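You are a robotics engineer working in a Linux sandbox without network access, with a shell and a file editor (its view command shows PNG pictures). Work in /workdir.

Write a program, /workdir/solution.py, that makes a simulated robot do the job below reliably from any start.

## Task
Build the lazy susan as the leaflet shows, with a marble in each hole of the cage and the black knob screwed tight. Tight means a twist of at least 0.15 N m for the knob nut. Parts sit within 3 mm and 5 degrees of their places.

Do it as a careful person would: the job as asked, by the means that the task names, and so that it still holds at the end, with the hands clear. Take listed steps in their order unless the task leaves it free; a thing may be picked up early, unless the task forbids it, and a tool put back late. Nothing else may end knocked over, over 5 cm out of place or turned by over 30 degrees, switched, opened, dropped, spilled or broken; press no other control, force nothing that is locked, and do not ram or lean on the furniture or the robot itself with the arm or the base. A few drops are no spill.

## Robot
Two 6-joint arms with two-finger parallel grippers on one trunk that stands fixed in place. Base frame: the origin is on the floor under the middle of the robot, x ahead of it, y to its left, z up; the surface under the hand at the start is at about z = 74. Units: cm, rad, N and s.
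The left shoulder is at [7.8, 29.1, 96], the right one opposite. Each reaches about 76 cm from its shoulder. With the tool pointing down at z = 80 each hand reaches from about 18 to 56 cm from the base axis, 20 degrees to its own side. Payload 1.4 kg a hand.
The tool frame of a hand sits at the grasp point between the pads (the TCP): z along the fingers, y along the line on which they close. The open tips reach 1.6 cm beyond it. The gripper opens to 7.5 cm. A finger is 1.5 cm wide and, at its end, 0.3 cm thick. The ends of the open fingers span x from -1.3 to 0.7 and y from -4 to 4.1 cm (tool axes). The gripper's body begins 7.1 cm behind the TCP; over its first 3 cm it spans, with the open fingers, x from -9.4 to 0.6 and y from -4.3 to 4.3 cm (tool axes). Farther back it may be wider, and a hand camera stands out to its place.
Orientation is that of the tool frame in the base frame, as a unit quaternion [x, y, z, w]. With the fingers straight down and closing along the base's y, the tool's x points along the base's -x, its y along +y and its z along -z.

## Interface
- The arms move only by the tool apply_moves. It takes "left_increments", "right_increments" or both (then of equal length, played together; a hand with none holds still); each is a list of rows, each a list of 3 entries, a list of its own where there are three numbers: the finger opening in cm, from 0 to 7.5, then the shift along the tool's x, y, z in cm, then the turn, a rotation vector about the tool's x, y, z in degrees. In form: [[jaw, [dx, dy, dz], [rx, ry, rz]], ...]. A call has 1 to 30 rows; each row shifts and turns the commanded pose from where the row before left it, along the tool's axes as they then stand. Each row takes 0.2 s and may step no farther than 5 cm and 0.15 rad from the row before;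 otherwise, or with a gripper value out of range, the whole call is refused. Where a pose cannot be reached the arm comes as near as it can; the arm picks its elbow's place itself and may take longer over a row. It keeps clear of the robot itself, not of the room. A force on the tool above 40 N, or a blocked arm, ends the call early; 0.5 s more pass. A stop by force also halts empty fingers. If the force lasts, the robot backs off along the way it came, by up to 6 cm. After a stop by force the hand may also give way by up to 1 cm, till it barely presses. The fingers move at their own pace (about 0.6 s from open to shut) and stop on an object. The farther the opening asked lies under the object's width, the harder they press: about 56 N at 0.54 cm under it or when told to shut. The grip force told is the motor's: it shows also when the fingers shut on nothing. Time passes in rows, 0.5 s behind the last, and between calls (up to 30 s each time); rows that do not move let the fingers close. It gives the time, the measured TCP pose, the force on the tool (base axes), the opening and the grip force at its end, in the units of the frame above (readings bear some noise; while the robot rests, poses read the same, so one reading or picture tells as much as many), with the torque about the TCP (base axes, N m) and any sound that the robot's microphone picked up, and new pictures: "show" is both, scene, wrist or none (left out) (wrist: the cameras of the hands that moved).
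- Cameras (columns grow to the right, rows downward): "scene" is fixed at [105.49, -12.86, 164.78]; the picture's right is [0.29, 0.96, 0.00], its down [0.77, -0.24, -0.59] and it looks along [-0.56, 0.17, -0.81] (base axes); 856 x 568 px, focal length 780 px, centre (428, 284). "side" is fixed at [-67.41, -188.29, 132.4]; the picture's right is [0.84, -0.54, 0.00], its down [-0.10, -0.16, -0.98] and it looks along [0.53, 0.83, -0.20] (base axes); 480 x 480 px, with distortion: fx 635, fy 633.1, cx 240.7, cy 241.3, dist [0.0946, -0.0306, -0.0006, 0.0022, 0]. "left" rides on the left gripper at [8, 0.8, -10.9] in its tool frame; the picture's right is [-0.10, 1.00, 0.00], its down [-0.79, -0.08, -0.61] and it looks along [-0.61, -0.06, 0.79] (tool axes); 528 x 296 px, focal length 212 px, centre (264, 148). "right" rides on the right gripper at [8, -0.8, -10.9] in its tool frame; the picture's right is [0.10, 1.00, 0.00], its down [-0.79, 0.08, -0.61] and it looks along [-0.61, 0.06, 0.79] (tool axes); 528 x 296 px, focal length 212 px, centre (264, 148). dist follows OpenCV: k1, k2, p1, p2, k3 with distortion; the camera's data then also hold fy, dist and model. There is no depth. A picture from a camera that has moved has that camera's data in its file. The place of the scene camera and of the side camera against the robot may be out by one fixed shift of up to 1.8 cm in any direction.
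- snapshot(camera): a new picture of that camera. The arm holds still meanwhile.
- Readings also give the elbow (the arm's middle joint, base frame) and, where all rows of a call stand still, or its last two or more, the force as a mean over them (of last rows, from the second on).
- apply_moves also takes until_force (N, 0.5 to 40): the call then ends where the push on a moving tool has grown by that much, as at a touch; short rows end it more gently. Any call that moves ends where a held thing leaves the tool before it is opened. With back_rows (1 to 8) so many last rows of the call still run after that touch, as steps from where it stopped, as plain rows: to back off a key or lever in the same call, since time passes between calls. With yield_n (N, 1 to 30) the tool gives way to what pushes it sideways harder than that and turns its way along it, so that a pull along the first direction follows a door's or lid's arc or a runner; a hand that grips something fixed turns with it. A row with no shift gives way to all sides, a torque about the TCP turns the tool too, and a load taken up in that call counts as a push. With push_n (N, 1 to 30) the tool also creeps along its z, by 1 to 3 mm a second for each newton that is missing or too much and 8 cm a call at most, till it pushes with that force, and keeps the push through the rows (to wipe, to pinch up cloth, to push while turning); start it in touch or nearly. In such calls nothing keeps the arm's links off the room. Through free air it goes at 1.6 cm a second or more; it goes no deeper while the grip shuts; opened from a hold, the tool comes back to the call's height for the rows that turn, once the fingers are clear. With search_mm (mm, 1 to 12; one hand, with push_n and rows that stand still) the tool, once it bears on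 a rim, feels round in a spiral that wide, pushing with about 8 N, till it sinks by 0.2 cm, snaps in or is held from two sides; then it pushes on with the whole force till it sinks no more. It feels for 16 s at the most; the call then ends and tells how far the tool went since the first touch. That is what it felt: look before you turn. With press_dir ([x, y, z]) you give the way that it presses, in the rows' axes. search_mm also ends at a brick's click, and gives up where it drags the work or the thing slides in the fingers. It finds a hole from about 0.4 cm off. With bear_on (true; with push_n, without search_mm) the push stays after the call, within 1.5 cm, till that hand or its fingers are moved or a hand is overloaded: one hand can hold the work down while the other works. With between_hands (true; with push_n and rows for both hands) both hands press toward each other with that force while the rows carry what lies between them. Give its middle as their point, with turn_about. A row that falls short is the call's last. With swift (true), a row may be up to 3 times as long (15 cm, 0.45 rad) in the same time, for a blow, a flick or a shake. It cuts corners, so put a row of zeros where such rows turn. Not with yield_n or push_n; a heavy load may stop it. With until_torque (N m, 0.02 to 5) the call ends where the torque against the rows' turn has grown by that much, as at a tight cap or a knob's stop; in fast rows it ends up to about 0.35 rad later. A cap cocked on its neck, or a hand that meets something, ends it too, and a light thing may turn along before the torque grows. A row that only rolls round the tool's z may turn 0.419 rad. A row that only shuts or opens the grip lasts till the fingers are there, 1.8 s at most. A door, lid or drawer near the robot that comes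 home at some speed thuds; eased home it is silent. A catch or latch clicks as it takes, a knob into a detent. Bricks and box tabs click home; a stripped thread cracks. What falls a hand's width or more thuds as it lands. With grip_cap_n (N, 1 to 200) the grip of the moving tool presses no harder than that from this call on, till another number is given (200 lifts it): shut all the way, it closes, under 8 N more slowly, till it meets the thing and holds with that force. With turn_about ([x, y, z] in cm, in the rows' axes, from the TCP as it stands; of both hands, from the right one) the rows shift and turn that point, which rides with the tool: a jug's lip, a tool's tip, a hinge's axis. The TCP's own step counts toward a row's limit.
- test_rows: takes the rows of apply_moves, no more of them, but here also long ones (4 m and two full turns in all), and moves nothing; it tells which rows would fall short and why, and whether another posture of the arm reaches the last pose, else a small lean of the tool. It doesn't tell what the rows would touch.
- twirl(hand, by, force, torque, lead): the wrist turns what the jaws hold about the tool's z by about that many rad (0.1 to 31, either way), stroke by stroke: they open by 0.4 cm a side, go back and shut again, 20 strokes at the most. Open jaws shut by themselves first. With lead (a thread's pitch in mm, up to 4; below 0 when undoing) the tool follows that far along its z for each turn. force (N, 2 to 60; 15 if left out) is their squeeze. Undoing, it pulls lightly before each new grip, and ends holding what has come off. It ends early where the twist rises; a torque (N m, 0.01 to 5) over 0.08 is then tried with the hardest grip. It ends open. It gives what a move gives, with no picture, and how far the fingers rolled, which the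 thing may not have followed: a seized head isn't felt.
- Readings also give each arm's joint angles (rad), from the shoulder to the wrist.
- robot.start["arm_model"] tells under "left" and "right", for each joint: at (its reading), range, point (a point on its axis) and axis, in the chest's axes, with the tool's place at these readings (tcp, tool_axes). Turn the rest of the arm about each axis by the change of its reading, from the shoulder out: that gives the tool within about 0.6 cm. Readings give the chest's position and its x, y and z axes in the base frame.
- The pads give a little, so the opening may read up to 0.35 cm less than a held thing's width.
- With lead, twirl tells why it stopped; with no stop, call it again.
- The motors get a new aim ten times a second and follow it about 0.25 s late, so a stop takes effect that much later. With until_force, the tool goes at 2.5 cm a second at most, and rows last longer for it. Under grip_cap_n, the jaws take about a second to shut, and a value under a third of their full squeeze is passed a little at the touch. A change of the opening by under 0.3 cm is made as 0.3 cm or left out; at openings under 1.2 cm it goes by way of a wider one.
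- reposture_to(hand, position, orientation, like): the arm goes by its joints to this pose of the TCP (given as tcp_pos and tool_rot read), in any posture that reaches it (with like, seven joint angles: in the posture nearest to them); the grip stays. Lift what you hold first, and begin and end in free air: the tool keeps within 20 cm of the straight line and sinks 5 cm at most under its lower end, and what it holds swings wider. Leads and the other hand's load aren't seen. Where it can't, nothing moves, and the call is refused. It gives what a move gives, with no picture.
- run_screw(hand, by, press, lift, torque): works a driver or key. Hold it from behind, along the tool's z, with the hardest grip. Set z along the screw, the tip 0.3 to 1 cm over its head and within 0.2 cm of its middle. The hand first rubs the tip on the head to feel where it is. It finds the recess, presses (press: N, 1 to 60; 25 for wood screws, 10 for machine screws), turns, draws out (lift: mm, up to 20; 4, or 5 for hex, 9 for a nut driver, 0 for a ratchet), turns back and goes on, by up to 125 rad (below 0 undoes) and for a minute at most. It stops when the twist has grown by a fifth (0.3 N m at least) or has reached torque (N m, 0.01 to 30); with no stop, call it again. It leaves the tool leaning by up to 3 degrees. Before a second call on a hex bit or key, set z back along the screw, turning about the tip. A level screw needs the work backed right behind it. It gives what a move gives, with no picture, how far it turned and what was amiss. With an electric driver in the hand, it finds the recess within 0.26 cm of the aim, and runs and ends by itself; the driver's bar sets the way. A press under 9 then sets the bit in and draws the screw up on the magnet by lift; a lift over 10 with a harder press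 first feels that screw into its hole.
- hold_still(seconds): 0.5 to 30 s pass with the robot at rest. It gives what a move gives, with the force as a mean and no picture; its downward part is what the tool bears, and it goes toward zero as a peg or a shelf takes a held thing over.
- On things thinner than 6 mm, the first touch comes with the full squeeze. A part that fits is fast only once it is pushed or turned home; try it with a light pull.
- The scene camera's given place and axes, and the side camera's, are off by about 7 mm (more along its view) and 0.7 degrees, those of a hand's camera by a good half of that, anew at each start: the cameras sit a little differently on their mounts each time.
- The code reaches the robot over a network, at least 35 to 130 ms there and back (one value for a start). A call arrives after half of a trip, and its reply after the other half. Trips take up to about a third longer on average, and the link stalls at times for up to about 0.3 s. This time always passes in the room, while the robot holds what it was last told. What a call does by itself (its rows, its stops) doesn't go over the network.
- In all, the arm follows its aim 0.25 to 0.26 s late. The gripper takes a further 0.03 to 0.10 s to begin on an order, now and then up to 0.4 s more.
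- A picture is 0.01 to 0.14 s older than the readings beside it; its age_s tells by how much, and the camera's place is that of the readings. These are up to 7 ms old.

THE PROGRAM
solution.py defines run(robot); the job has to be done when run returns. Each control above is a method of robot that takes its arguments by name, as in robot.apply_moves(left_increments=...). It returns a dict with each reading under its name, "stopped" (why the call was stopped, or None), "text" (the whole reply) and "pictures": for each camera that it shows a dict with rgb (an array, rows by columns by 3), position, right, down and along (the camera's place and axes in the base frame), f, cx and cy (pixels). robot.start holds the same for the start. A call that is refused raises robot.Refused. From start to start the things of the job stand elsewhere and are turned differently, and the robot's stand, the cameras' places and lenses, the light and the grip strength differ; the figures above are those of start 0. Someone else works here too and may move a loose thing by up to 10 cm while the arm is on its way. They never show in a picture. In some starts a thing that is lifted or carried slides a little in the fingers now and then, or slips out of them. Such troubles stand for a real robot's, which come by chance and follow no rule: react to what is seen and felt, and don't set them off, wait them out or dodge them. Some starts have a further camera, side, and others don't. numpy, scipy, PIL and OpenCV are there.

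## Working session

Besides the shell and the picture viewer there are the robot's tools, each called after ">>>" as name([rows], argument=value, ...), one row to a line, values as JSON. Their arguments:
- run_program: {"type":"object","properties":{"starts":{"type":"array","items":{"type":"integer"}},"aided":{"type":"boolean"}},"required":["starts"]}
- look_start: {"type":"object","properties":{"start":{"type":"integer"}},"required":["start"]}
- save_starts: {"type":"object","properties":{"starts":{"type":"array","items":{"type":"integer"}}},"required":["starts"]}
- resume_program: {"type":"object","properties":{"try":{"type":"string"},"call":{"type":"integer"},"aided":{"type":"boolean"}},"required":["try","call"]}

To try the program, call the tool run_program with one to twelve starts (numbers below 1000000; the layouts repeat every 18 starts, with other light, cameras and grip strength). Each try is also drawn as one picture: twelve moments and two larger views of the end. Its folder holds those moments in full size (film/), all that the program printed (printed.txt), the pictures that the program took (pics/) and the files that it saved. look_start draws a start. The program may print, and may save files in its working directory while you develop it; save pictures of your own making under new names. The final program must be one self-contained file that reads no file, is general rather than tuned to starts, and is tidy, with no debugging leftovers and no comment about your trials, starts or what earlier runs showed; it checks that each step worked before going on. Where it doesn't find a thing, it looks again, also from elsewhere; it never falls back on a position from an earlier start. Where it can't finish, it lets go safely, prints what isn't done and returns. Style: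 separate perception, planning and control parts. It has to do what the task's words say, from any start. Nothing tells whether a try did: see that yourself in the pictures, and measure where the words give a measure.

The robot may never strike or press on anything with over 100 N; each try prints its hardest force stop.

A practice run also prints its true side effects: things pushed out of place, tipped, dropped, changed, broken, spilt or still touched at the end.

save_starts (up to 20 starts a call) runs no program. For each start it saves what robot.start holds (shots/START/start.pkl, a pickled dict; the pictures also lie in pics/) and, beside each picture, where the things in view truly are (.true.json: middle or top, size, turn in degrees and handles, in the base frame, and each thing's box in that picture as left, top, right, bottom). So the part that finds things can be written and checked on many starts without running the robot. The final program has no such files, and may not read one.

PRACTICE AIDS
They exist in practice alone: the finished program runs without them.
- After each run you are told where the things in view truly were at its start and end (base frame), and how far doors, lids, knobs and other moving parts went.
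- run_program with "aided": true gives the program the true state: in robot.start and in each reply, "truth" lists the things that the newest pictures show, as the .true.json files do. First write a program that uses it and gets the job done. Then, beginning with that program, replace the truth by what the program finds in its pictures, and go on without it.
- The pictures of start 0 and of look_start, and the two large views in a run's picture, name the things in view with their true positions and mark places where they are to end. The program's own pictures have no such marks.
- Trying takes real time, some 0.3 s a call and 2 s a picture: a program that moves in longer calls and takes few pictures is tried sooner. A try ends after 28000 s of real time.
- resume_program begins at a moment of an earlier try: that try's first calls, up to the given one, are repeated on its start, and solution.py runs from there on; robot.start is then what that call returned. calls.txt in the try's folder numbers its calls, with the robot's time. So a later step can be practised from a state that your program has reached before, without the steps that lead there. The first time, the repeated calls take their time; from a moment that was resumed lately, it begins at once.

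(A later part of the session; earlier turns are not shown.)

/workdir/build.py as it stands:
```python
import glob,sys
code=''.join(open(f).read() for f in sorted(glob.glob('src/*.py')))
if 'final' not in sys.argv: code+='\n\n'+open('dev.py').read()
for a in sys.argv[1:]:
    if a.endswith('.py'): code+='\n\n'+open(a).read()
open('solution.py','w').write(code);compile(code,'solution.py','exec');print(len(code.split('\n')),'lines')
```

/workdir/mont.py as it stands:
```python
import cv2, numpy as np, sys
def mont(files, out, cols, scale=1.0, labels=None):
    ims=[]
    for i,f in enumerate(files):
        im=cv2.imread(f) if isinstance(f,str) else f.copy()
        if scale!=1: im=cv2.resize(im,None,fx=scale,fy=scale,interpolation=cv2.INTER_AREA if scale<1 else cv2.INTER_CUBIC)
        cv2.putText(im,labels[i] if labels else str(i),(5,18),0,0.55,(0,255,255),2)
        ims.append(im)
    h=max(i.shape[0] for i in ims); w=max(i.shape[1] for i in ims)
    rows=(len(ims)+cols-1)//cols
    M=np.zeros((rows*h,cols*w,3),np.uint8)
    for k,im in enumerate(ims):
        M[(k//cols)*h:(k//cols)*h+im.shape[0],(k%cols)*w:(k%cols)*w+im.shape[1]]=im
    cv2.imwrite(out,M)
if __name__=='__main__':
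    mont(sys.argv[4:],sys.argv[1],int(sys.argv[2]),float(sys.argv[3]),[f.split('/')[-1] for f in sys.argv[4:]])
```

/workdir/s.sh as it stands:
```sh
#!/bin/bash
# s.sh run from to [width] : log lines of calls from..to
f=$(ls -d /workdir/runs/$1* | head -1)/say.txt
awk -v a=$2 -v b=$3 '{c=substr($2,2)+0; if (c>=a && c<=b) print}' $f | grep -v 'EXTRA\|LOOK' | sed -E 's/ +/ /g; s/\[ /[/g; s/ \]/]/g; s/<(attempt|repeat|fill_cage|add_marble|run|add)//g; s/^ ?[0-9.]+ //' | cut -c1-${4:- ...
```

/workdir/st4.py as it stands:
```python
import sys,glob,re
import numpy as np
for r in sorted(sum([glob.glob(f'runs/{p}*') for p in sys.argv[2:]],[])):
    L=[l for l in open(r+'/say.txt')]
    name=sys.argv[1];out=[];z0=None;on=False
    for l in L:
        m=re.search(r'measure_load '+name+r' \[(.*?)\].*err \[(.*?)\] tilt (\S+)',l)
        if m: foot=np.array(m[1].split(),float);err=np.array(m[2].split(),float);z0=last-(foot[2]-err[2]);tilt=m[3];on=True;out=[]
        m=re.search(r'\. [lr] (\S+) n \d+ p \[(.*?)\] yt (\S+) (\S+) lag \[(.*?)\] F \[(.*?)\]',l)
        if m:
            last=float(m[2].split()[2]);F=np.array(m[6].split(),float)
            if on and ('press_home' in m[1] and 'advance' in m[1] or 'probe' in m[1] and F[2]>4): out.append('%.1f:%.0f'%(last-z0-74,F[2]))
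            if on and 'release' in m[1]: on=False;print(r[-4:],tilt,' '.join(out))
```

>>> run_program(starts=[1010,1012,1015,1016,1017,13], aided=true)

```text
start 1010: the program ran to its end; ended at 1275 s after 799 calls; force stops 0; side effects: none; picture: runs/025_start1010/film.png
truly, at the start (base frame, cm): turntable base middle [54.6, -2.6, 78.8], turned 75.0 degrees; bush middle [65.5, -42.0, 77.3], turned -90.0 degrees; marble cage middle [62.0, -30.0, 75.6], turned -90.0 degrees; marble middle [50.5, -29.8, 75.9], turned 26.0 degrees; marble middle [34.3, -21.1, 75.1], turned 138.0 degrees; marble middle [44.0, -36.3, 76.2], turned -2.0 degrees; marble middle [45.7, -25.0, 75.9], turned 180.0 degrees; marble middle [45.7, -29.8, 75.9], turned 60.0 degrees; marble middle [43.9, -42.3, 75.7], turned -169.0 degrees; turntable top middle [54.3, 26.8, 76.2], turned -84.0 degrees; thick washer middle [58.0, -42.0, 75.0], turned -90.0 degrees; knob nut middle [25.7, -32.9, 76.0], turned -84.0 degrees; yellow t-shirt middle [51.7, -63.7, 76.3], its own corners (two of the hem, then the upper outer ends) [[53.7, -72.5, 74.2], [59.6, -65.5, 75.5], [60.5, -58.1, 75.1], [41.6, -67.1, 74.1]], the middle of its top edge [55.0, -52.9, 75.4], 24% lying open; marble tray middle [56.5, -33.5, 75.0], turned -90.0 degrees; turntable tray middle [54.3, 26.8, 74.7], turned -84.0 degrees
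truly, at the end (base frame, cm): turntable base middle [31.0, -0.3, 78.8], turned 74.0 degrees; bush middle [31.0, -0.2, 78.7], turned -32.0 degrees; marble cage middle [31.1, -0.2, 77.0], turned -41.0 degrees; marble middle [26.3, 3.9, 77.1], turned 32.0 degrees; marble middle [37.0, 1.9, 77.1], turned 135.0 degrees; marble middle [25.3, -2.0, 77.1], turned 31.0 degrees; marble middle [32.4, 6.0, 77.1], turned 165.0 degrees; marble middle [35.8, -4.2, 77.1], turned 151.0 degrees; marble middle [29.8, -6.2, 77.1], turned -91.0 degrees; turntable top middle [31.1, -0.2, 79.8], turned -131.0 degrees; thick washer middle [31.1, -0.3, 81.9], turned -28.0 degrees; knob nut middle [31.0, -0.3, 84.4], turned 5.0 degrees; turntable tray middle [54.3, 26.8, 74.7], turned -84.0 degrees; marble tray middle [56.5, -33.5, 75.0], turned -90.0 degrees; yellow t-shirt middle [51.7, -63.7, 76.3], its own corners (two of the hem, then the upper outer ends) [[53.7, -72.5, 74.2], [59.6, -65.5, 75.5], [60.5, -58.1, 75.1], [41.6, -67.1, 74.1]], the middle of its top edge [55.0, -52.9, 75.4], 24% lying open
truly, parts that move: brown carton back bottom flap turns from 90 (shut) to 0 (open) degrees: 0 at the start, 0 to 0 on the way, 0 at the end; brown carton left bottom flap turns from 90 (shut) to 0 (open) degrees: 0 at the start, 0 to 0 on the way, 0 at the end; brown carton front bottom flap turns from 90 (shut) to 0 (open) degrees: 0 at the start, 0 to 0 on the way, 0 at the end; brown carton right bottom flap turns from 90 (shut) to 0 (open) degrees: -0 at the start, -0 to -0 on the way, -0 at the end
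The lazy susan is built.

start 1012: the program ran to its end; ended at 1404 s after 886 calls; force stops 0; side effects: none; picture: runs/025_start1012/film.png
truly, at the start (base frame, cm): turntable base middle [57.5, -4.9, 78.8], turned -87.0 degrees; bush middle [65.5, -42.0, 77.3], turned -90.0 degrees; marble cage middle [62.0, -30.0, 75.6], turned -90.0 degrees; marble middle [50.5, -25.0, 75.9], turned 180.0 degrees; marble middle [50.5, -29.8, 75.9], turned 180.0 degrees; marble middle [31.3, -34.4, 75.1], turned -133.0 degrees; marble middle [39.7, -28.3, 75.1], turned 171.0 degrees; marble middle [45.7, -25.0, 75.9], turned 17.0 degrees; marble middle [48.2, -47.4, 75.1], turned 77.0 degrees; turntable top middle [54.9, 27.2, 76.2], turned -84.0 degrees; thick washer middle [58.0, -42.0, 75.0], turned -90.0 degrees; knob nut middle [43.9, -39.1, 76.6], turned -5.0 degrees; marble tray middle [56.5, -33.5, 75.0], turned -90.0 degrees; turntable tray middle [54.9, 27.2, 74.7], turned -84.0 degrees
truly, at the end (base frame, cm): turntable base middle [28.5, -1.4, 78.8], turned -87.0 degrees; bush middle [28.5, -1.3, 78.7], turned -26.0 degrees; marble cage middle [28.6, -1.3, 77.0], turned -40.0 degrees; marble middle [29.6, 4.8, 77.1], turned 179.0 degrees; marble middle [33.5, -5.3, 77.1], turned -144.0 degrees; marble middle [23.9, 2.7, 77.1], turned -64.0 degrees; marble middle [27.4, -7.3, 77.1], turned -127.0 degrees; marble middle [34.3, 0.7, 77.1], turned -13.0 degrees; marble middle [22.7, -3.4, 77.1], turned -178.0 degrees; turntable top middle [28.6, -1.3, 79.8], turned -132.0 degrees; thick washer middle [28.5, -1.3, 81.9], turned -26.0 degrees; knob nut middle [28.5, -1.4, 84.4], turned 60.0 degrees; turntable tray middle [54.9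, 27.2, 74.7], turned -84.0 degrees; marble tray middle [56.5, -33.5, 75.0], turned -90.0 degrees; yellow t-shirt middle [51.7, -63.7, 76.3], its own corners (two of the hem, then the upper outer ends) [[53.7, -72.5, 74.2], [59.6, -65.5, 75.5], [60.5, -58.1, 75.1], [41.6, -67.1, 74.1]], the middle of its top edge [55.0, -52.9, 75.4], 24% lying open
Trying again: the fingers met something beside the marble.
Trying again: the fingers met something beside the marble.
The lazy susan is built.

start 1015: the program ran to its end; ended at 1327 s after 842 calls; force stops 0; side effects: none; picture: runs/025_start1015/film.png
truly, at the start (base frame, cm): turntable base middle [59.2, 4.8, 78.8], turned -167.0 degrees; bush middle [65.5, -32.0, 77.3], turned -90.0 degrees; marble cage middle [62.0, -20.0, 75.6], turned -90.0 degrees; marble middle [50.5, -15.0, 75.9], turned 180.0 degrees; marble middle [50.5, -19.8, 75.9], turned 180.0 degrees; marble middle [50.5, -24.6, 75.9], turned 180.0 degrees; marble middle [46.0, -12.9, 76.2], turned -93.0 degrees; marble middle [39.3, -19.2, 75.1], turned 152.0 degrees; marble middle [39.5, -24.1, 75.1], turned -76.0 degrees; turntable top middle [56.7, 34.6, 76.2], turned -89.0 degrees; thick washer middle [58.0, -32.0, 75.0], turned -90.0 degrees; knob nut middle [45.8, -32.3, 76.6], turned 3.0 degrees; yellow t-shirt middle [51.7, -53.7, 76.3], its own corners (two of the hem, then the upper outer ends) [[53.7, -62.5, 74.2], [59.6, -55.5, 75.5], [60.5, -48.1, 75.1], [41.6, -57.1, 74.1]], the middle of its top edge [55.0, -42.9, 75.4], 24% lying open; turntable tray middle [56.7, 34.6, 74.7], turned -89.0 degrees; marble tray middle [56.5, -23.5, 75.0], turned -90.0 degrees
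truly, at the end (base frame, cm): turntable base middle [31.2, 0.2, 78.8], turned -170.0 degrees; bush middle [31.2, 0.3, 78.7], turned -29.0 degrees; marble cage middle [31.3, 0.3, 77.0], turned -52.0 degrees; marble middle [37.3, 1.3, 77.1], turned 121.0 degrees; marble middle [27.4, 5.3, 77.1], turned -139.0 degrees; marble middle [35.2, -4.6, 77.1], turned -162.0 degrees; marble middle [33.7, 6.1, 77.1], turned -74.0 degrees; marble middle [25.0, -0.5, 77.1], turned -171.0 degrees; marble middle [28.9, -5.5, 77.1], turned -30.0 degrees; turntable top middle [31.3, 0.2, 79.8], turned -146.0 degrees; thick washer middle [31.3, 0.3, 81.9], turned -55.0 degrees; knob nut middle [31.2, 0.2, 84.4], turned -2.0 degrees; turntable tray middle [56.7, 34.6, 74.7], turned -89.0 degrees; marble tray middle [56.5, -23.5, 75.0], turned -90.0 degrees; yellow t-shirt middle [51.7, -53.7, 76.3], its own corners (two of the hem, then the upper outer ends) [[53.7, -62.5, 74.2], [59.6, -55.5, 75.5], [60.5, -48.1, 75.1], [41.6, -57.1, 74.1]], the middle of its top edge [55.0, -42.9, 75.4], 24% lying open
The lazy susan is built.

start 1016: the program ran to its end; ended at 1350 s after 799 calls; force stops 0; side effects: none; picture: runs/025_start1016/film.png
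truly, at the start (base frame, cm): turntable base middle [52.0, 1.0, 78.8], turned 101.0 degrees; bush middle [65.5, -37.0, 77.3], turned -90.0 degrees; marble cage middle [62.0, -25.0, 75.6], turned -90.0 degrees; marble middle [44.0, -22.4, 76.2], turned 0.0 degrees; marble middle [39.1, -24.8, 75.1], turned 130.0 degrees; marble middle [52.4, -38.7, 75.7], turned -9.0 degrees; marble middle [39.5, -19.7, 75.1], turned 46.0 degrees; marble middle [48.5, -24.4, 76.2], turned 165.0 degrees; marble middle [36.0, -29.8, 75.1], turned 53.0 degrees; turntable top middle [54.1, 27.3, 76.2], turned -90.0 degrees; thick washer middle [58.0, -37.0, 75.0], turned -90.0 degrees; knob nut middle [34.5, -36.4, 76.0], turned 99.0 degrees; turntable tray middle [54.1, 27.3, 74.7], turned -90.0 degrees; yellow t-shirt middle [51.7, -58.6, 76.3], its own corners (two of the hem, then the upper outer ends) [[53.7, -67.5, 74.2], [59.6, -60.5, 75.5], [60.5, -53.1, 75.1], [41.6, -62.1, 74.1]], the middle of its top edge [55.0, -47.9, 75.4], 24% lying open; marble tray middle [56.5, -28.5, 75.0], turned -90.0 degrees
truly, at the end (base frame, cm): turntable base middle [30.1, 0.9, 78.8], turned 99.0 degrees; bush middle [30.2, 0.9, 78.7], turned -32.0 degrees; marble cage middle [30.1, 0.9, 77.0], turned -52.0 degrees; marble middle [27.9, -4.7, 77.1], turned -161.0 degrees; marble middle [26.2, 5.8, 77.1], turned 176.0 degrees; marble middle [36.4, 1.9, 77.1], turned 48.0 degrees; marble middle [34.0, -4.0, 77.1], turned 70.0 degrees; marble middle [32.5, 6.8, 77.1], turned 168.0 degrees; marble middle [23.9, 0.0, 77.1], turned 140.0 degrees; turntable top middle [30.2, 1.0, 79.8], turned -138.0 degrees; thick washer middle [30.1, 0.9, 81.9], turned -30.0 degrees; knob nut middle [30.1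, 0.9, 84.4], turned -180.0 degrees; turntable tray middle [54.1, 27.3, 74.7], turned -90.0 degrees; marble tray middle [56.5, -28.5, 75.0], turned -90.0 degrees; yellow t-shirt middle [51.7, -58.6, 76.3], its own corners (two of the hem, then the upper outer ends) [[53.7, -67.5, 74.2], [59.6, -60.5, 75.5], [60.5, -53.1, 75.1], [41.6, -62.1, 74.1]], the middle of its top edge [55.0, -47.9, 75.4], 24% lying open
Trying again: the cage slipped out of the fingers.
Trying again: the cage slipped out of the fingers.
The lazy susan is built.

start 1017: the program ran to its end; ended at 1392 s after 841 calls; force stops 0; side effects: none; picture: runs/025_start1017/film.png
truly, at the start (base frame, cm): turntable base middle [57.3, -5.7, 78.8], turned 22.0 degrees; bush middle [65.5, -42.0, 77.3], turned -90.0 degrees; marble cage middle [62.0, -30.0, 75.6], turned -90.0 degrees; marble middle [46.0, -23.4, 76.2], turned 63.0 degrees; marble middle [51.0, -28.8, 76.2], turned -160.0 degrees; marble middle [39.2, -32.5, 75.1], turned -87.0 degrees; marble middle [39.5, -20.1, 75.1], turned 41.0 degrees; marble middle [45.7, -29.8, 75.9], turned 180.0 degrees; marble middle [50.5, -38.6, 75.7], turned -68.0 degrees; turntable top middle [55.4, 22.1, 76.2], turned -85.0 degrees; thick washer middle [58.0, -42.0, 75.0], turned -90.0 degrees; knob nut middle [44.6, -47.2, 76.0], turned -59.0 degrees; marble tray middle [56.5, -33.5, 75.0], turned -90.0 degrees; turntable tray middle [55.4, 22.1, 74.7], turned -85.0 degrees
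truly, at the end (base frame, cm): turntable base middle [30.6, -0.6, 78.8], turned 16.0 degrees; bush middle [30.6, -0.6, 78.7], turned -40.0 degrees; marble cage middle [30.7, -0.5, 77.0], turned -49.0 degrees; marble middle [32.6, 5.2, 77.1], turned 78.0 degrees; marble middle [24.4, -1.7, 77.1], turned -158.0 degrees; marble middle [28.6, -6.3, 77.1], turned -14.0 degrees; marble middle [26.7, 4.1, 77.1], turned 109.0 degrees; marble middle [36.8, 0.7, 77.1], turned -143.0 degrees; marble middle [34.8, -5.2, 77.1], turned 52.0 degrees; turntable top middle [30.6, -0.6, 79.8], turned -135.0 degrees; thick washer middle [30.6, -0.6, 81.9], turned -33.0 degrees; knob nut middle [30.6, -0.6, 84.4], turned 13.0 degrees; marble tray middle [56.5, -33.5, 75.0], turned -90.0 degrees; turntable tray middle [55.4, 22.1, 74.7], turned -85.0 degrees; yellow t-shirt middle [51.7, -63.7, 76.3], its own corners (two of the hem, then the upper outer ends) [[53.7, -72.5, 74.2], [59.6, -65.5, 75.5], [60.5, -58.1, 75.1], [41.6, -67.1, 74.1]], the middle of its top edge [55.0, -52.9, 75.4], 24% lying open
The lazy susan is built.

start 13: the program ran to its end; ended at 1292 s after 833 calls; force stops 0; side effects: none; picture: runs/025_start13/film.png
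truly, at the start (base frame, cm): turntable base middle [50.5, 0.2, 78.8], turned -21.0 degrees; bush middle [65.5, -37.0, 77.3], turned -90.0 degrees; marble cage middle [62.0, -25.0, 75.6], turned -90.0 degrees; marble middle [50.5, -20.0, 75.9], turned -180.0 degrees; marble middle [39.8, -16.2, 75.1], turned 140.0 degrees; marble middle [44.3, -28.2, 76.2], turned -108.0 degrees; marble middle [48.7, -10.2, 75.1], turned -6.0 degrees; marble middle [39.4, -26.5, 75.1], turned -95.0 degrees; marble middle [35.6, -30.9, 75.1], turned -141.0 degrees; turntable top middle [55.0, 27.0, 76.2], turned -88.0 degrees; thick washer middle [58.0, -37.0, 75.0], turned -90.0 degrees; knob nut middle [51.4, -37.0, 76.6], turned 21.0 degrees; yellow t-shirt middle [51.7, -58.6, 76.3], its own corners (two of the hem, then the upper outer ends) [[53.7, -67.5, 74.2], [59.6, -60.5, 75.5], [60.5, -53.1, 75.1], [41.6, -62.1, 74.1]], the middle of its top edge [55.0, -47.9, 75.4], 24% lying open; turntable tray middle [55.0, 27.0, 74.7], turned -88.0 degrees; marble tray middle [56.5, -28.5, 75.0], turned -90.0 degrees
truly, at the end (base frame, cm): turntable base middle [30.8, -1.9, 78.8], turned -21.0 degrees; bush middle [30.9, -1.9, 78.7], turned -31.0 degrees; marble cage middle [30.9, -1.9, 77.0], turned -47.0 degrees; marble middle [29.1, -7.7, 77.1], turned 149.0 degrees; marble middle [35.3, -6.4, 77.1], turned 172.0 degrees; marble middle [26.6, 2.5, 77.1], turned -37.0 degrees; marble middle [24.9, -3.2, 77.1], turned -59.0 degrees; marble middle [37.0, -0.3, 77.1], turned -70.0 degrees; marble middle [32.7, 4.0, 77.1], turned -87.0 degrees; turntable top middle [30.9, -1.9, 79.8], turned -139.0 degrees; thick washer middle [30.9, -1.9, 81.9], turned -81.0 degrees; knob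 nut middle [30.8, -1.9, 84.4], turned 36.0 degrees; turntable tray middle [55.0, 27.0, 74.7], turned -88.0 degrees; marble tray middle [56.5, -28.5, 75.0], turned -90.0 degrees; yellow t-shirt middle [51.7, -58.6, 76.3], its own corners (two of the hem, then the upper outer ends) [[53.7, -67.5, 74.2], [59.6, -60.5, 75.5], [60.5, -53.1, 75.1], [41.6, -62.1, 74.1]], the middle of its top edge [55.0, -47.9, 75.4], 24% lying open
The lazy susan is built.
```

```bash
cd /workdir && for r in runs/025*; do echo $r $(grep PROVOKE $r/say.txt | awk '{printf "%s/%s ",$5,$6}'); done; python st4.py cage 025 | cut -c1-150; grep 'PRINT\|EXTRA' runs/025_start1016/say.txt runs/025_start1012/say.txt -h | cut -c1-170; python st3.py 025 | cut -c5-13,48-200;  grep -h 'measure_load knob' runs/025*/say.txt | sed 's/.*sup \([0-9.]*\).*moved \(\[[^]]*\]\).*/\1 \2/; s/  */ /g' | tr '\n' '|'
```

```text
runs/025_start1010 6.61/13.7
runs/025_start1012 5.99/14.9 5.92/14.0 5.95/14.6 5.84/14.3 5.77/15.4 5.66/14.5 5.66/12.0 5.62/14.9
runs/025_start1015 5.93/14.2 5.93/11.8 5.93/12.1 5.91/11.9 5.91/10.8 5.88/15.0 5.85/13.5 5.90/9.9
runs/025_start1016 6.49/12.7
runs/025_start1017 6.00/13.4 6.03/12.7 6.03/14.1 5.99/12.8 6.00/14.3 5.99/11.7 5.96/13.2 5.98/13.8
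runs/025_start13 6.00/12.3 6.03/11.1 5.94/14.9 5.95/16.3 5.97/12.7 5.94/11.5 5.91/12.6 5.89/12.6
1010 2/1.2 6.4:5 6.2:9 5.9:17 5.6:18 5.1:19 4.5:19 3.9:20 3.4:20 2.8:20 2.5:20 2.2:20 1.9:22 1.8:25 1.7:29
1012 1/0.7 5.1:16 4.5:16 4.0:16 3.4:16 2.9:16 2.4:16 2.2:16 1.9:19 1.7:25 1.6:28
1015 1/0.7 5.4:16 5.0:17 4.5:16 3.9:16 3.4:16 2.9:16 2.4:16 2.1:18 1.9:21 1.8:23
1016 0/0.7 5.8:11 5.6:18 5.1:18 4.7:19 4.2:18 3.7:18 3.0:17 2.6:17 2.5:18 2.4:18 2.2:19 1.9:20 1.7:22 1.7:24
1017 1/0.4 5.6:21 5.2:21 4.6:20 4.1:21 3.6:22 3.0:20 2.6:22 2.4:22 2.2:24 1.8:22 1.7:26 1.7:28 1.7:30
rt13 1/0.3 5.5:18 5.0:18 4.5:19 4.0:19 3.5:18 2.9:19 2.5:18 2.2:18 2.0:19 1.8:22 1.8:26
 327.6 c182 EXTRA stopped in row 10 (right hand): the held thing left the tool; the commanded pose is now the measured one
 327.6 c182 PRINT Trying again: the cage slipped out of the fingers.
 378.2 c212 EXTRA stopped in row 4 (right hand): the held thing left the tool; the commanded pose is now the measured one
 378.2 c212 PRINT Trying again: the cage slipped out of the fingers.
1336.6 c791 EXTRA stopped in row 4 (right hand): the torque grew by the amount asked; the commanded pose is now the measured one
1346.3 c798 PRINT The lazy susan is built.
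  93.5 c53 EXTRA right hand out of reach, approached as far as the arm can: row 1 (row 1: the arm can't take that pose from this posture; short by 0.0 cm and 0.052 rad)
 688.3 c452 PRINT Trying again: the fingers met something beside the marble.
 717.7 c467 PRINT Trying again: the fingers met something beside the marble.
1390.1 c877 EXTRA stopped in row 6 (right hand): the torque grew by the amount asked; the commanded pose is now the measured one
1400.1 c885 PRINT The lazy susan is built.
start1010[w1.9 miss0 n10 F2] [w3.7 miss1 n8 F9] [w3.7 miss1 n1 F1] [w4.3 miss4 n68 F14] [w3.0 miss0 n7 F2] [w3.5 miss1 n24 F11]
start1012[w1.9 miss0 n8 F7] [w3.7 miss1 n15 F1] [w3.7 miss1 n1 F0] [w3.7 miss1 n1 F0] [w3.7 miss1 n1 F0] [w3.7 miss1 n1 F0] [w3.7 miss1 n1 F0] [w3.7 miss1 n1 F0] 
start1015[w1.9 miss0 n7 F3] [w3.6 miss1 n8 F2] [w3.6 miss1 n1 F1] [w3.6 miss1 n1 F0] [w3.6 miss1 n1 F0] [w3.6 miss1 n1 F0] [w3.6 miss1 n1 F0] [w3.6 miss1 n1 F0] [
start1016[w1.9 miss0 n12 F4] [w3.7 miss1 n8 F2] [w4.4 miss0 n7 F0] [w3.1 miss0 n6 F2] [w3.4 miss1 n22 F13]
start1017[w1.8 miss0 n9 F3] [w3.7 miss1 n7 F1] [w3.7 miss1 n1 F0] [w3.7 miss1 n1 F0] [w3.7 miss1 n1 F0] [w3.7 miss1 n1 F0] [w3.7 miss1 n1 F0] [w3.7 miss1 n1 F0] [
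start13 f1.9 miss0 n9 F4] [w3.7 miss1 n9 F2] [w3.7 miss1 n1 F0] [w3.7 miss1 n1 F0] [w3.7 miss1 n1 F0] [w3.7 miss1 n1 F0] [w3.7 miss1 n1 F0] [w3.7 miss1 n1 F0] [w3
1.00 [-0.04 0.01 0.01]|1.00 [-0.19 0.01 -0.12]|1.00 [-0.03 0.02 0. ]|1.00 [-0.16 0. -0. ]|0.98 [-0.1 0. 0.07]|1.00 [ 0.05 0.02 -0.01]|
```

```bash
cd /workdir && ./s.sh 025_start1016 178 216 128 | grep -v 'advance<grasp\|settle<grasp' | sed 's/ lag \[[^]]*\]//; s/ sd \[[^]]*\]//; s/ Tz [-0-9.]*//'; n=$(grep -n PROVOKE runs/025_start1010/say.txt | cut -d: -f1); sed -n "$((n-3)),$((n+3))p" runs/025_start1010/say.txt | sed 's/  */ /g' | cut -c8-130
```

```text
c180 . r shut<grasp<fetch n 3 p [61.57 -24.67 77.] yt 5 24 F [-6.8 -1.3 3.1] w 3.69 
c181 . r move<fetch n 6 p [61.46 -24.63 78.69] yt 5 23 F [1.8 0.2 -4.5] w 3.69 
c182 . r travel<line_up<thread n 19 p [45.96 -12.02 87.76] yt 27 23 F [1.2 0. -0.2] w 0.0 stop
c182 PRINT Trying again: the cage slipped out of the fingers.
c183 . r open<let_go n 3 p [45.95 -12. 87.75] yt 28 23 F [-0.2 -0.5 -1.2] w 6.54 
c184 . r open n 3 p [45.95 -11.99 87.75] yt 28 23 F [0.7 -0.3 -0.3] w 6.04 
c185 . r travel n 10 p [28.18 -1.48 89.81] yt 53 9 F [-4.4 -6.4 -1.1] w 6.04 
c186 . r look<look n 1 p [28.18 -1.48 89.81] yt 53 9 F [-4. -3.4 -0.6] w 6.04 
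c186 FIT 53 recognise cage NONE
c186 FIT 53 recognise cage NONE
c186 FIT 53 recognise cage NONE
c186 FIT 53 recognise cage NONE
c186 FIT 53 recognise cage NONE
c186 FIT 53 recognise cage NONE
c186 FIT 53 recognise cage NONE
c186 FIT 53 recognise cage NONE
c186 FIT 53 recognise cage NONE
c187 . r open<survey<candidates n 3 p [28.19 -1.46 89.89] yt 53 9 F [-0.8 -1. 1.] w 7.5 
c188 . r travel<survey<candidates n 17 p [26.22 -41. 94.81] yt -29 0 F [-2.3 1. -1.3] w 7.5 
c189 . r look<look<survey n 1 p [26.22 -41. 94.81] yt -29 0 F [-3. 3. -0.5] w 7.5 
c189 FIT 54 scan cage [50. -15.17 75.35] sup 1.00 err [-0.01 0.79 -0.06] tilt 10/9.5 0.2s
c190 . r travel<survey<candidates n 9 p [42.37 -44.72 95.16] yt -22 4 F [1.3 -1.2 1.7] w 7.5 
c191 . r look<look<survey n 1 p [42.34 -44.71 95.13] yt -22 4 F [1.9 -1.2 1.] w 7.5 
c192 . r travel<survey<candidates n 14 p [41.36 -13.38 94.93] yt 25 4 F [0.2 0.9 2.] w 7.5 
c193 . r look<look<survey n 1 p [41.35 -13.38 94.92] yt 25 4 F [0.9 1.2 2.4] w 7.5 
c193 FIT 56 scan cage [49.97 -15.46 75.35] sup 1.00 err [-0.03 0.49 -0.06] tilt 10/8.8 0.3s
c194 . r travel<survey<candidates n 9 p [25.5 -17.89 95.12] yt 32 1 F [4.7 1.9 -0.1] w 7.5 
c195 . r look<look<survey n 1 p [25.49 -17.89 95.12] yt 32 1 F [4.4 1.3 1.5] w 7.5 
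c195 FIT 57 scan cage [50.74 -14.85 73.98] sup 0.76 err [0.74 0.99 -1.42] tilt 10/2.5 0.3s
c196 . r travel<go_over_stack<preview n 11 p [30. 1.62 87.96] yt 52 1 F [-5.4 -7.3 -0.9] w 7.5 
c197 . r look<look<go_over_stack n 1 p [30. 1.62 87.97] yt 52 1 F [-4.7 -6. -0.3] w 7.5 
c197 FIT 58 find_again stack [30.15 1.51 74.] sup 0.99 err [0.04 0.59 -0.] tilt 0/0.2 0.0s
c198 . l look<look<preview n 1 p [27.09 34.77 96.94] yt -57 22 F [-0.1 0. -0.3] w 7.5 
c198 FIT 59 find_again stack [30.09 1.1 74.04] sup 0.99 err [-0. 0.19 0.04] tilt 0/0.1 0.0s
c199 . r open<inspect<fetch n 3 p [30.03 1.59 87.97] yt 52 1 F [-0.3 0.4 1.3] w 6.01 
c200 . r travel<inspect<fetch n 12 p [49.98 -15.22 87.39] yt 19 0 F [-10.4 -4.6 -2.] w 6.01 
c201 . r look<look<inspect n 1 p [49.97 -15.24 87.39] yt 19 0 F [-11.6 -4. -1.6] w 6.01 
c201 FIT 60 find_again cage [49.92 -15.37 75.38] sup 0.96 err [-0.08 0.59 -0.03] tilt 10/8.8 0.1s
c202 . r move<grasp<fetch n 7 p [49.57 -15.4 81.02] yt 19 1 F [7.8 1.9 0.6] w 6.01 
c203 . r look<look<grasp n 1 p [49.6 -15.39 81.01] yt 19 1 F [6.4 2. -0.6] w 6.01 
c203 FIT 61 recognise cage [49.95 -15.51 75.45] sup 0.96 err [-0.05 0.45 0.03] tilt 10/9.2 0.1s
c210 . r shut<grasp<fetch n 3 p [49.87 -15.59 77.82] yt 18 1 F [-7.9 -2.2 2.8] w 3.69 
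c211 . r move<fetch n 6 p [50.09 -15.56 79.7] yt 18 1 F [10.9 3.9 -2.8] w 3.69 
c212 . r travel<line_up<thread n 14 p [49.29 -15.28 86.32] yt 19 1 F [-6.9 -3.7 -0.5] w 0.0 sto
c212 PRINT Trying again: the cage slipped out of the fingers.
c213 . r open<let_go n 3 p [49.38 -15.45 86.32] yt 18 1 F [2.5 1.4 1.4] w 6.47 
c214 . r open n 3 p [49.34 -15.45 86.27] yt 18 1 F [3.3 2.2 1.2] w 5.98 
c215 . r travel n 12 p [28.29 -1.74 89.58] yt 53 7 F [3.9 5.1 0.6] w 5.98 
c216 . r look<look n 1 p [28.29 -1.74 89.58] yt 53 7 F [4.1 5.4 0.7] w 5.98 
c216 FIT 62 recognise cage NONE
c216 FIT 62 recognise cage NONE
c216 FIT 62 recognise cage NONE
c216 FIT 62 recognise cage NONE
c216 FIT 62 recognise cage NONE
c216 FIT 62 recognise cage NONE
c216 FIT 62 recognise cage NONE
c216 FIT 62 recognise cage NONE
c216 FIT 62 recognise cage NONE
c221 . r creep<_th<attempt n 2 p [30.95 -0.24 83.33] yt 50 23 lag [-0.21 -0.35 -0.08] F [-5.3 -5.4 5.4] Tz 0.03 w 3.7 
c222 . r creep<_th<attempt n 2 p [30.94 -0.29 83.29] yt 50 22 lag [-0.23 -0.41 0.08] F [-1.4 -0.9 8.7] Tz 0.05 w 3.7 
c223 . r creep<_th<attempt n 2 p [30.93 -0.27 83.23] yt 50 22 lag [-0.25 -0.4 0.23] F [-5.8 -5.8 13.7] Tz 0.11 w 3.7 
c223 PROVOKE 0 6.61 13.7
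c224 . r advance<press_home<attempt n 3 p [30.95 -0.3 83.13] yt 50 22 lag [-0.24 -0.43 0.63] F [-2.5 -3.4 24.4] Tz 0.05 w 3
c225 . r creep<lift_off<press_home n 4 p [30.99 -0.28 83.41] yt 50 23 lag [-0.14 -0.36 -0.35] F [3.5 4. 0.7] Tz 0.03 w 3.7 
c226 . r look<look<press_home n 1 p [31. -0.28 83.41] yt 50 23 lag [-0.13 -0.36 -0.35] F [ 3. 4.2 -0.4] Tz 0.05 w 3.7 
```

```bash
cd /workdir && for r in 024_start1016 025_start1016; do grep measure_load runs/$r/say.txt | sed 's/.*measure_load \([a-z]*\).*sup \([0-9.]*\).*moved \(\[[^]]*\]\) \[\([^]]*\)\].*/\1 \3/; s/  */ /g' | tr '\n' '|'; echo; grep 'FIT.*recognise cage \[' runs/$r/say.txt | head -1 | cut -c1-140; grep 'shut<grasp' runs/$r/say.txt | sed -n 3p | cut -c1-150; done; sed -n '181,183p' runs/025_start1016/calls.txt | cut -c1-200; python lv.py 025_start1016 f528 2 52 60
```

```text
bush [-0.02 0.02 -0.08]|cage [-0.01 0. 0.05]|marble [0.04 0.01 0.08]|marble [ 0.03 -0.02 0.2 ]|marble [0.04 0.06 0.2 ]|marble [-0.09 -0.01 0.13]|marble [-0.01 -0.04 -0.09]|marble [0.02 0.06 0.12]|top [ 0.03 -0. -0.02]|washer [0.01 0.01 0.06]|knob [-0.06 0.01 0.03]|
 306.3 c168 FIT 51 recognise cage [ 61.99 -24.57  74.53] sup 0.95 sd [0.01 0.   0.01] err [-0.01  0.43 -0.07] tilt 0/0.1  0.1s
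 314.4 c174  . r shut<grasp<fetch n 3 p [ 61.72 -24.6   76.98] yt 5 24 lag [-0.1  -0.03  0.12] F [-12.8  -2.    2.5] Tz 0.06 w 3.69 
bush [-0.08 0.04 -0.14]|cage [ 0.03 -0.01 -0.03]|marble [0.03 0.03 0.1 ]|marble [ 0.05 -0. 0.25]|marble [0.01 0.03 0.05]|marble [-0.13 0. 0.13]|marble [ 0. 0. -0.12]|marble [0.03 0.03 0.08]|top [ 0.03 -0.01 -0.01]|washer [-0.01 0.01 -0. ]|knob [-0.16 0. -0. ]|
 314.2 c174 FIT 52 recognise cage [ 61.87 -24.6   74.56] sup 0.93 sd [0.01 0.   0.01] err [-0.14  0.4  -0.04] tilt 0/0.4  0.1s
 322.5 c180  . r shut<grasp<fetch n 3 p [ 61.57 -24.67  77.  ] yt 5 24 lag [-0.1   0.06  0.29] F [-6.8 -1.3  3.1] Tz 0.06 w 3.69 
181 324.3 s apply_moves
182 327.6 s apply_moves
183 329.1 s apply_moves
```

View /workdir/v/lv.png

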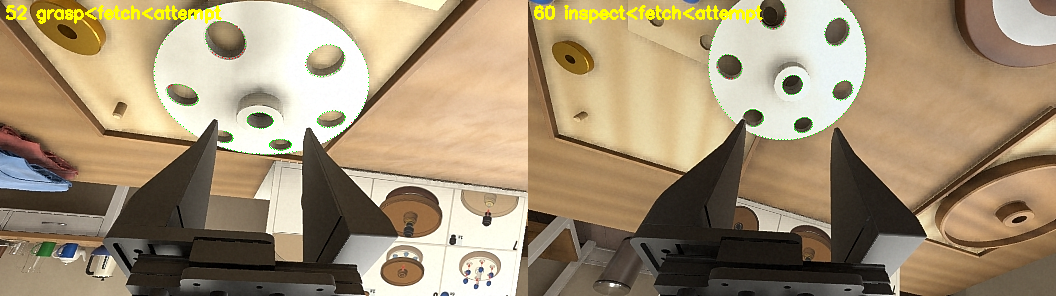

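```bash
cd /workdir && ./s.sh 025_start1012 443 482 150 | grep 'FIT\|shut\|PRINT\|c45[012]\|c46[567]' | sed 's/ lag \[[^]]*\]//; s/ sd \[[^]]*\]//; s/ Tz [-0-9.]*//'; python lv.py 025_start1012 z400 3 $(awk '{c=substr($2,2)+0; if (c>=443 && c<=482 && $3=="LOOK" && $6 ~ /^grasp/) print $4}' runs/025_start1012/say.txt)
```

```text
c443 FIT 75 find_again stack [30.21 -1.15 74.17] sup 0.82 err [1.61 0.34 0.17] tilt 0/0.1 0.1s
c446 FIT 76 find_again marble [49.97 -47.6 74.01] sup 1.00 err [1.77 -0.2 -0.19] tilt 0/0.0 0.0s
c448 FIT 77 recognise marble [49.99 -47.77 73.95] sup 1.00 err [1.79 -0.37 -0.25] tilt 0/0.0 0.0s
c450 . r advance<grasp<fetch n 4 p [49.8 -47.65 77.97] yt -22 3 F [-0.7 0.9 3.2] w 3.59 
c451 . r advance<grasp<fetch n 4 p [49.75 -47.68 77.09] yt -22 3 F [-0.6 -0.2 2.3] w 3.59 
c452 . r advance<grasp<fetch n 4 p [49.74 -47.62 76.91] yt -22 3 F [-7.1 3. 11.1] w 3.58 
c452 PRINT Trying again: the fingers met something beside the marble.
c457 FIT 78 find_again stack [30.26 -1.27 74.08] sup 0.82 err [1.68 0.24 0.08] tilt 0/0.3 0.1s
c460 FIT 79 find_again marble [50.09 -47.62 73.83] sup 1.00 err [1.89 -0.22 -0.37] tilt 0/0.0 0.0s
c463 FIT 80 recognise marble [49.92 -47.57 73.84] sup 0.97 err [1.72 -0.17 -0.36] tilt 0/0.0 0.0s
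c465 . r advance<grasp<fetch n 4 p [49.78 -47.64 77.86] yt 38 0 F [-5.9 2.1 1.4] w 3.59 
c466 . r advance<grasp<fetch n 4 p [49.88 -47.58 77.21] yt 38 0 F [-1.9 0.2 1.9] w 3.59 
c467 . r advance<grasp<fetch n 4 p [49.86 -47.57 76.84] yt 39 0 F [-6.7 1.9 11.2] w 3.59 
c467 PRINT Trying again: the fingers met something beside the marble.
c472 FIT 81 find_again stack [30.23 -1.19 74.14] sup 0.87 err [1.63 0.31 0.14] tilt 0/0.0 0.1s
c475 FIT 82 find_again marble [50.06 -47.71 73.8] sup 1.00 err [1.86 -0.31 -0.4] tilt 0/0.0 0.0s
c478 FIT 83 recognise marble [49.99 -48.03 73.72] sup 0.93 err [1.79 -0.63 -0.48] tilt 0/0.0 0.0s
```

View /workdir/v/lv.png

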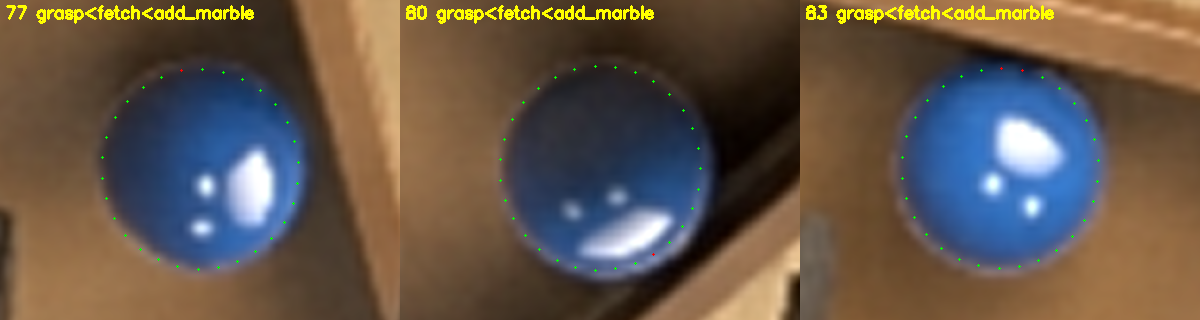

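```bash
cd /workdir; python build.py; rm -rf src_023; cp -r src src_025
```

```text
1760 lines
```

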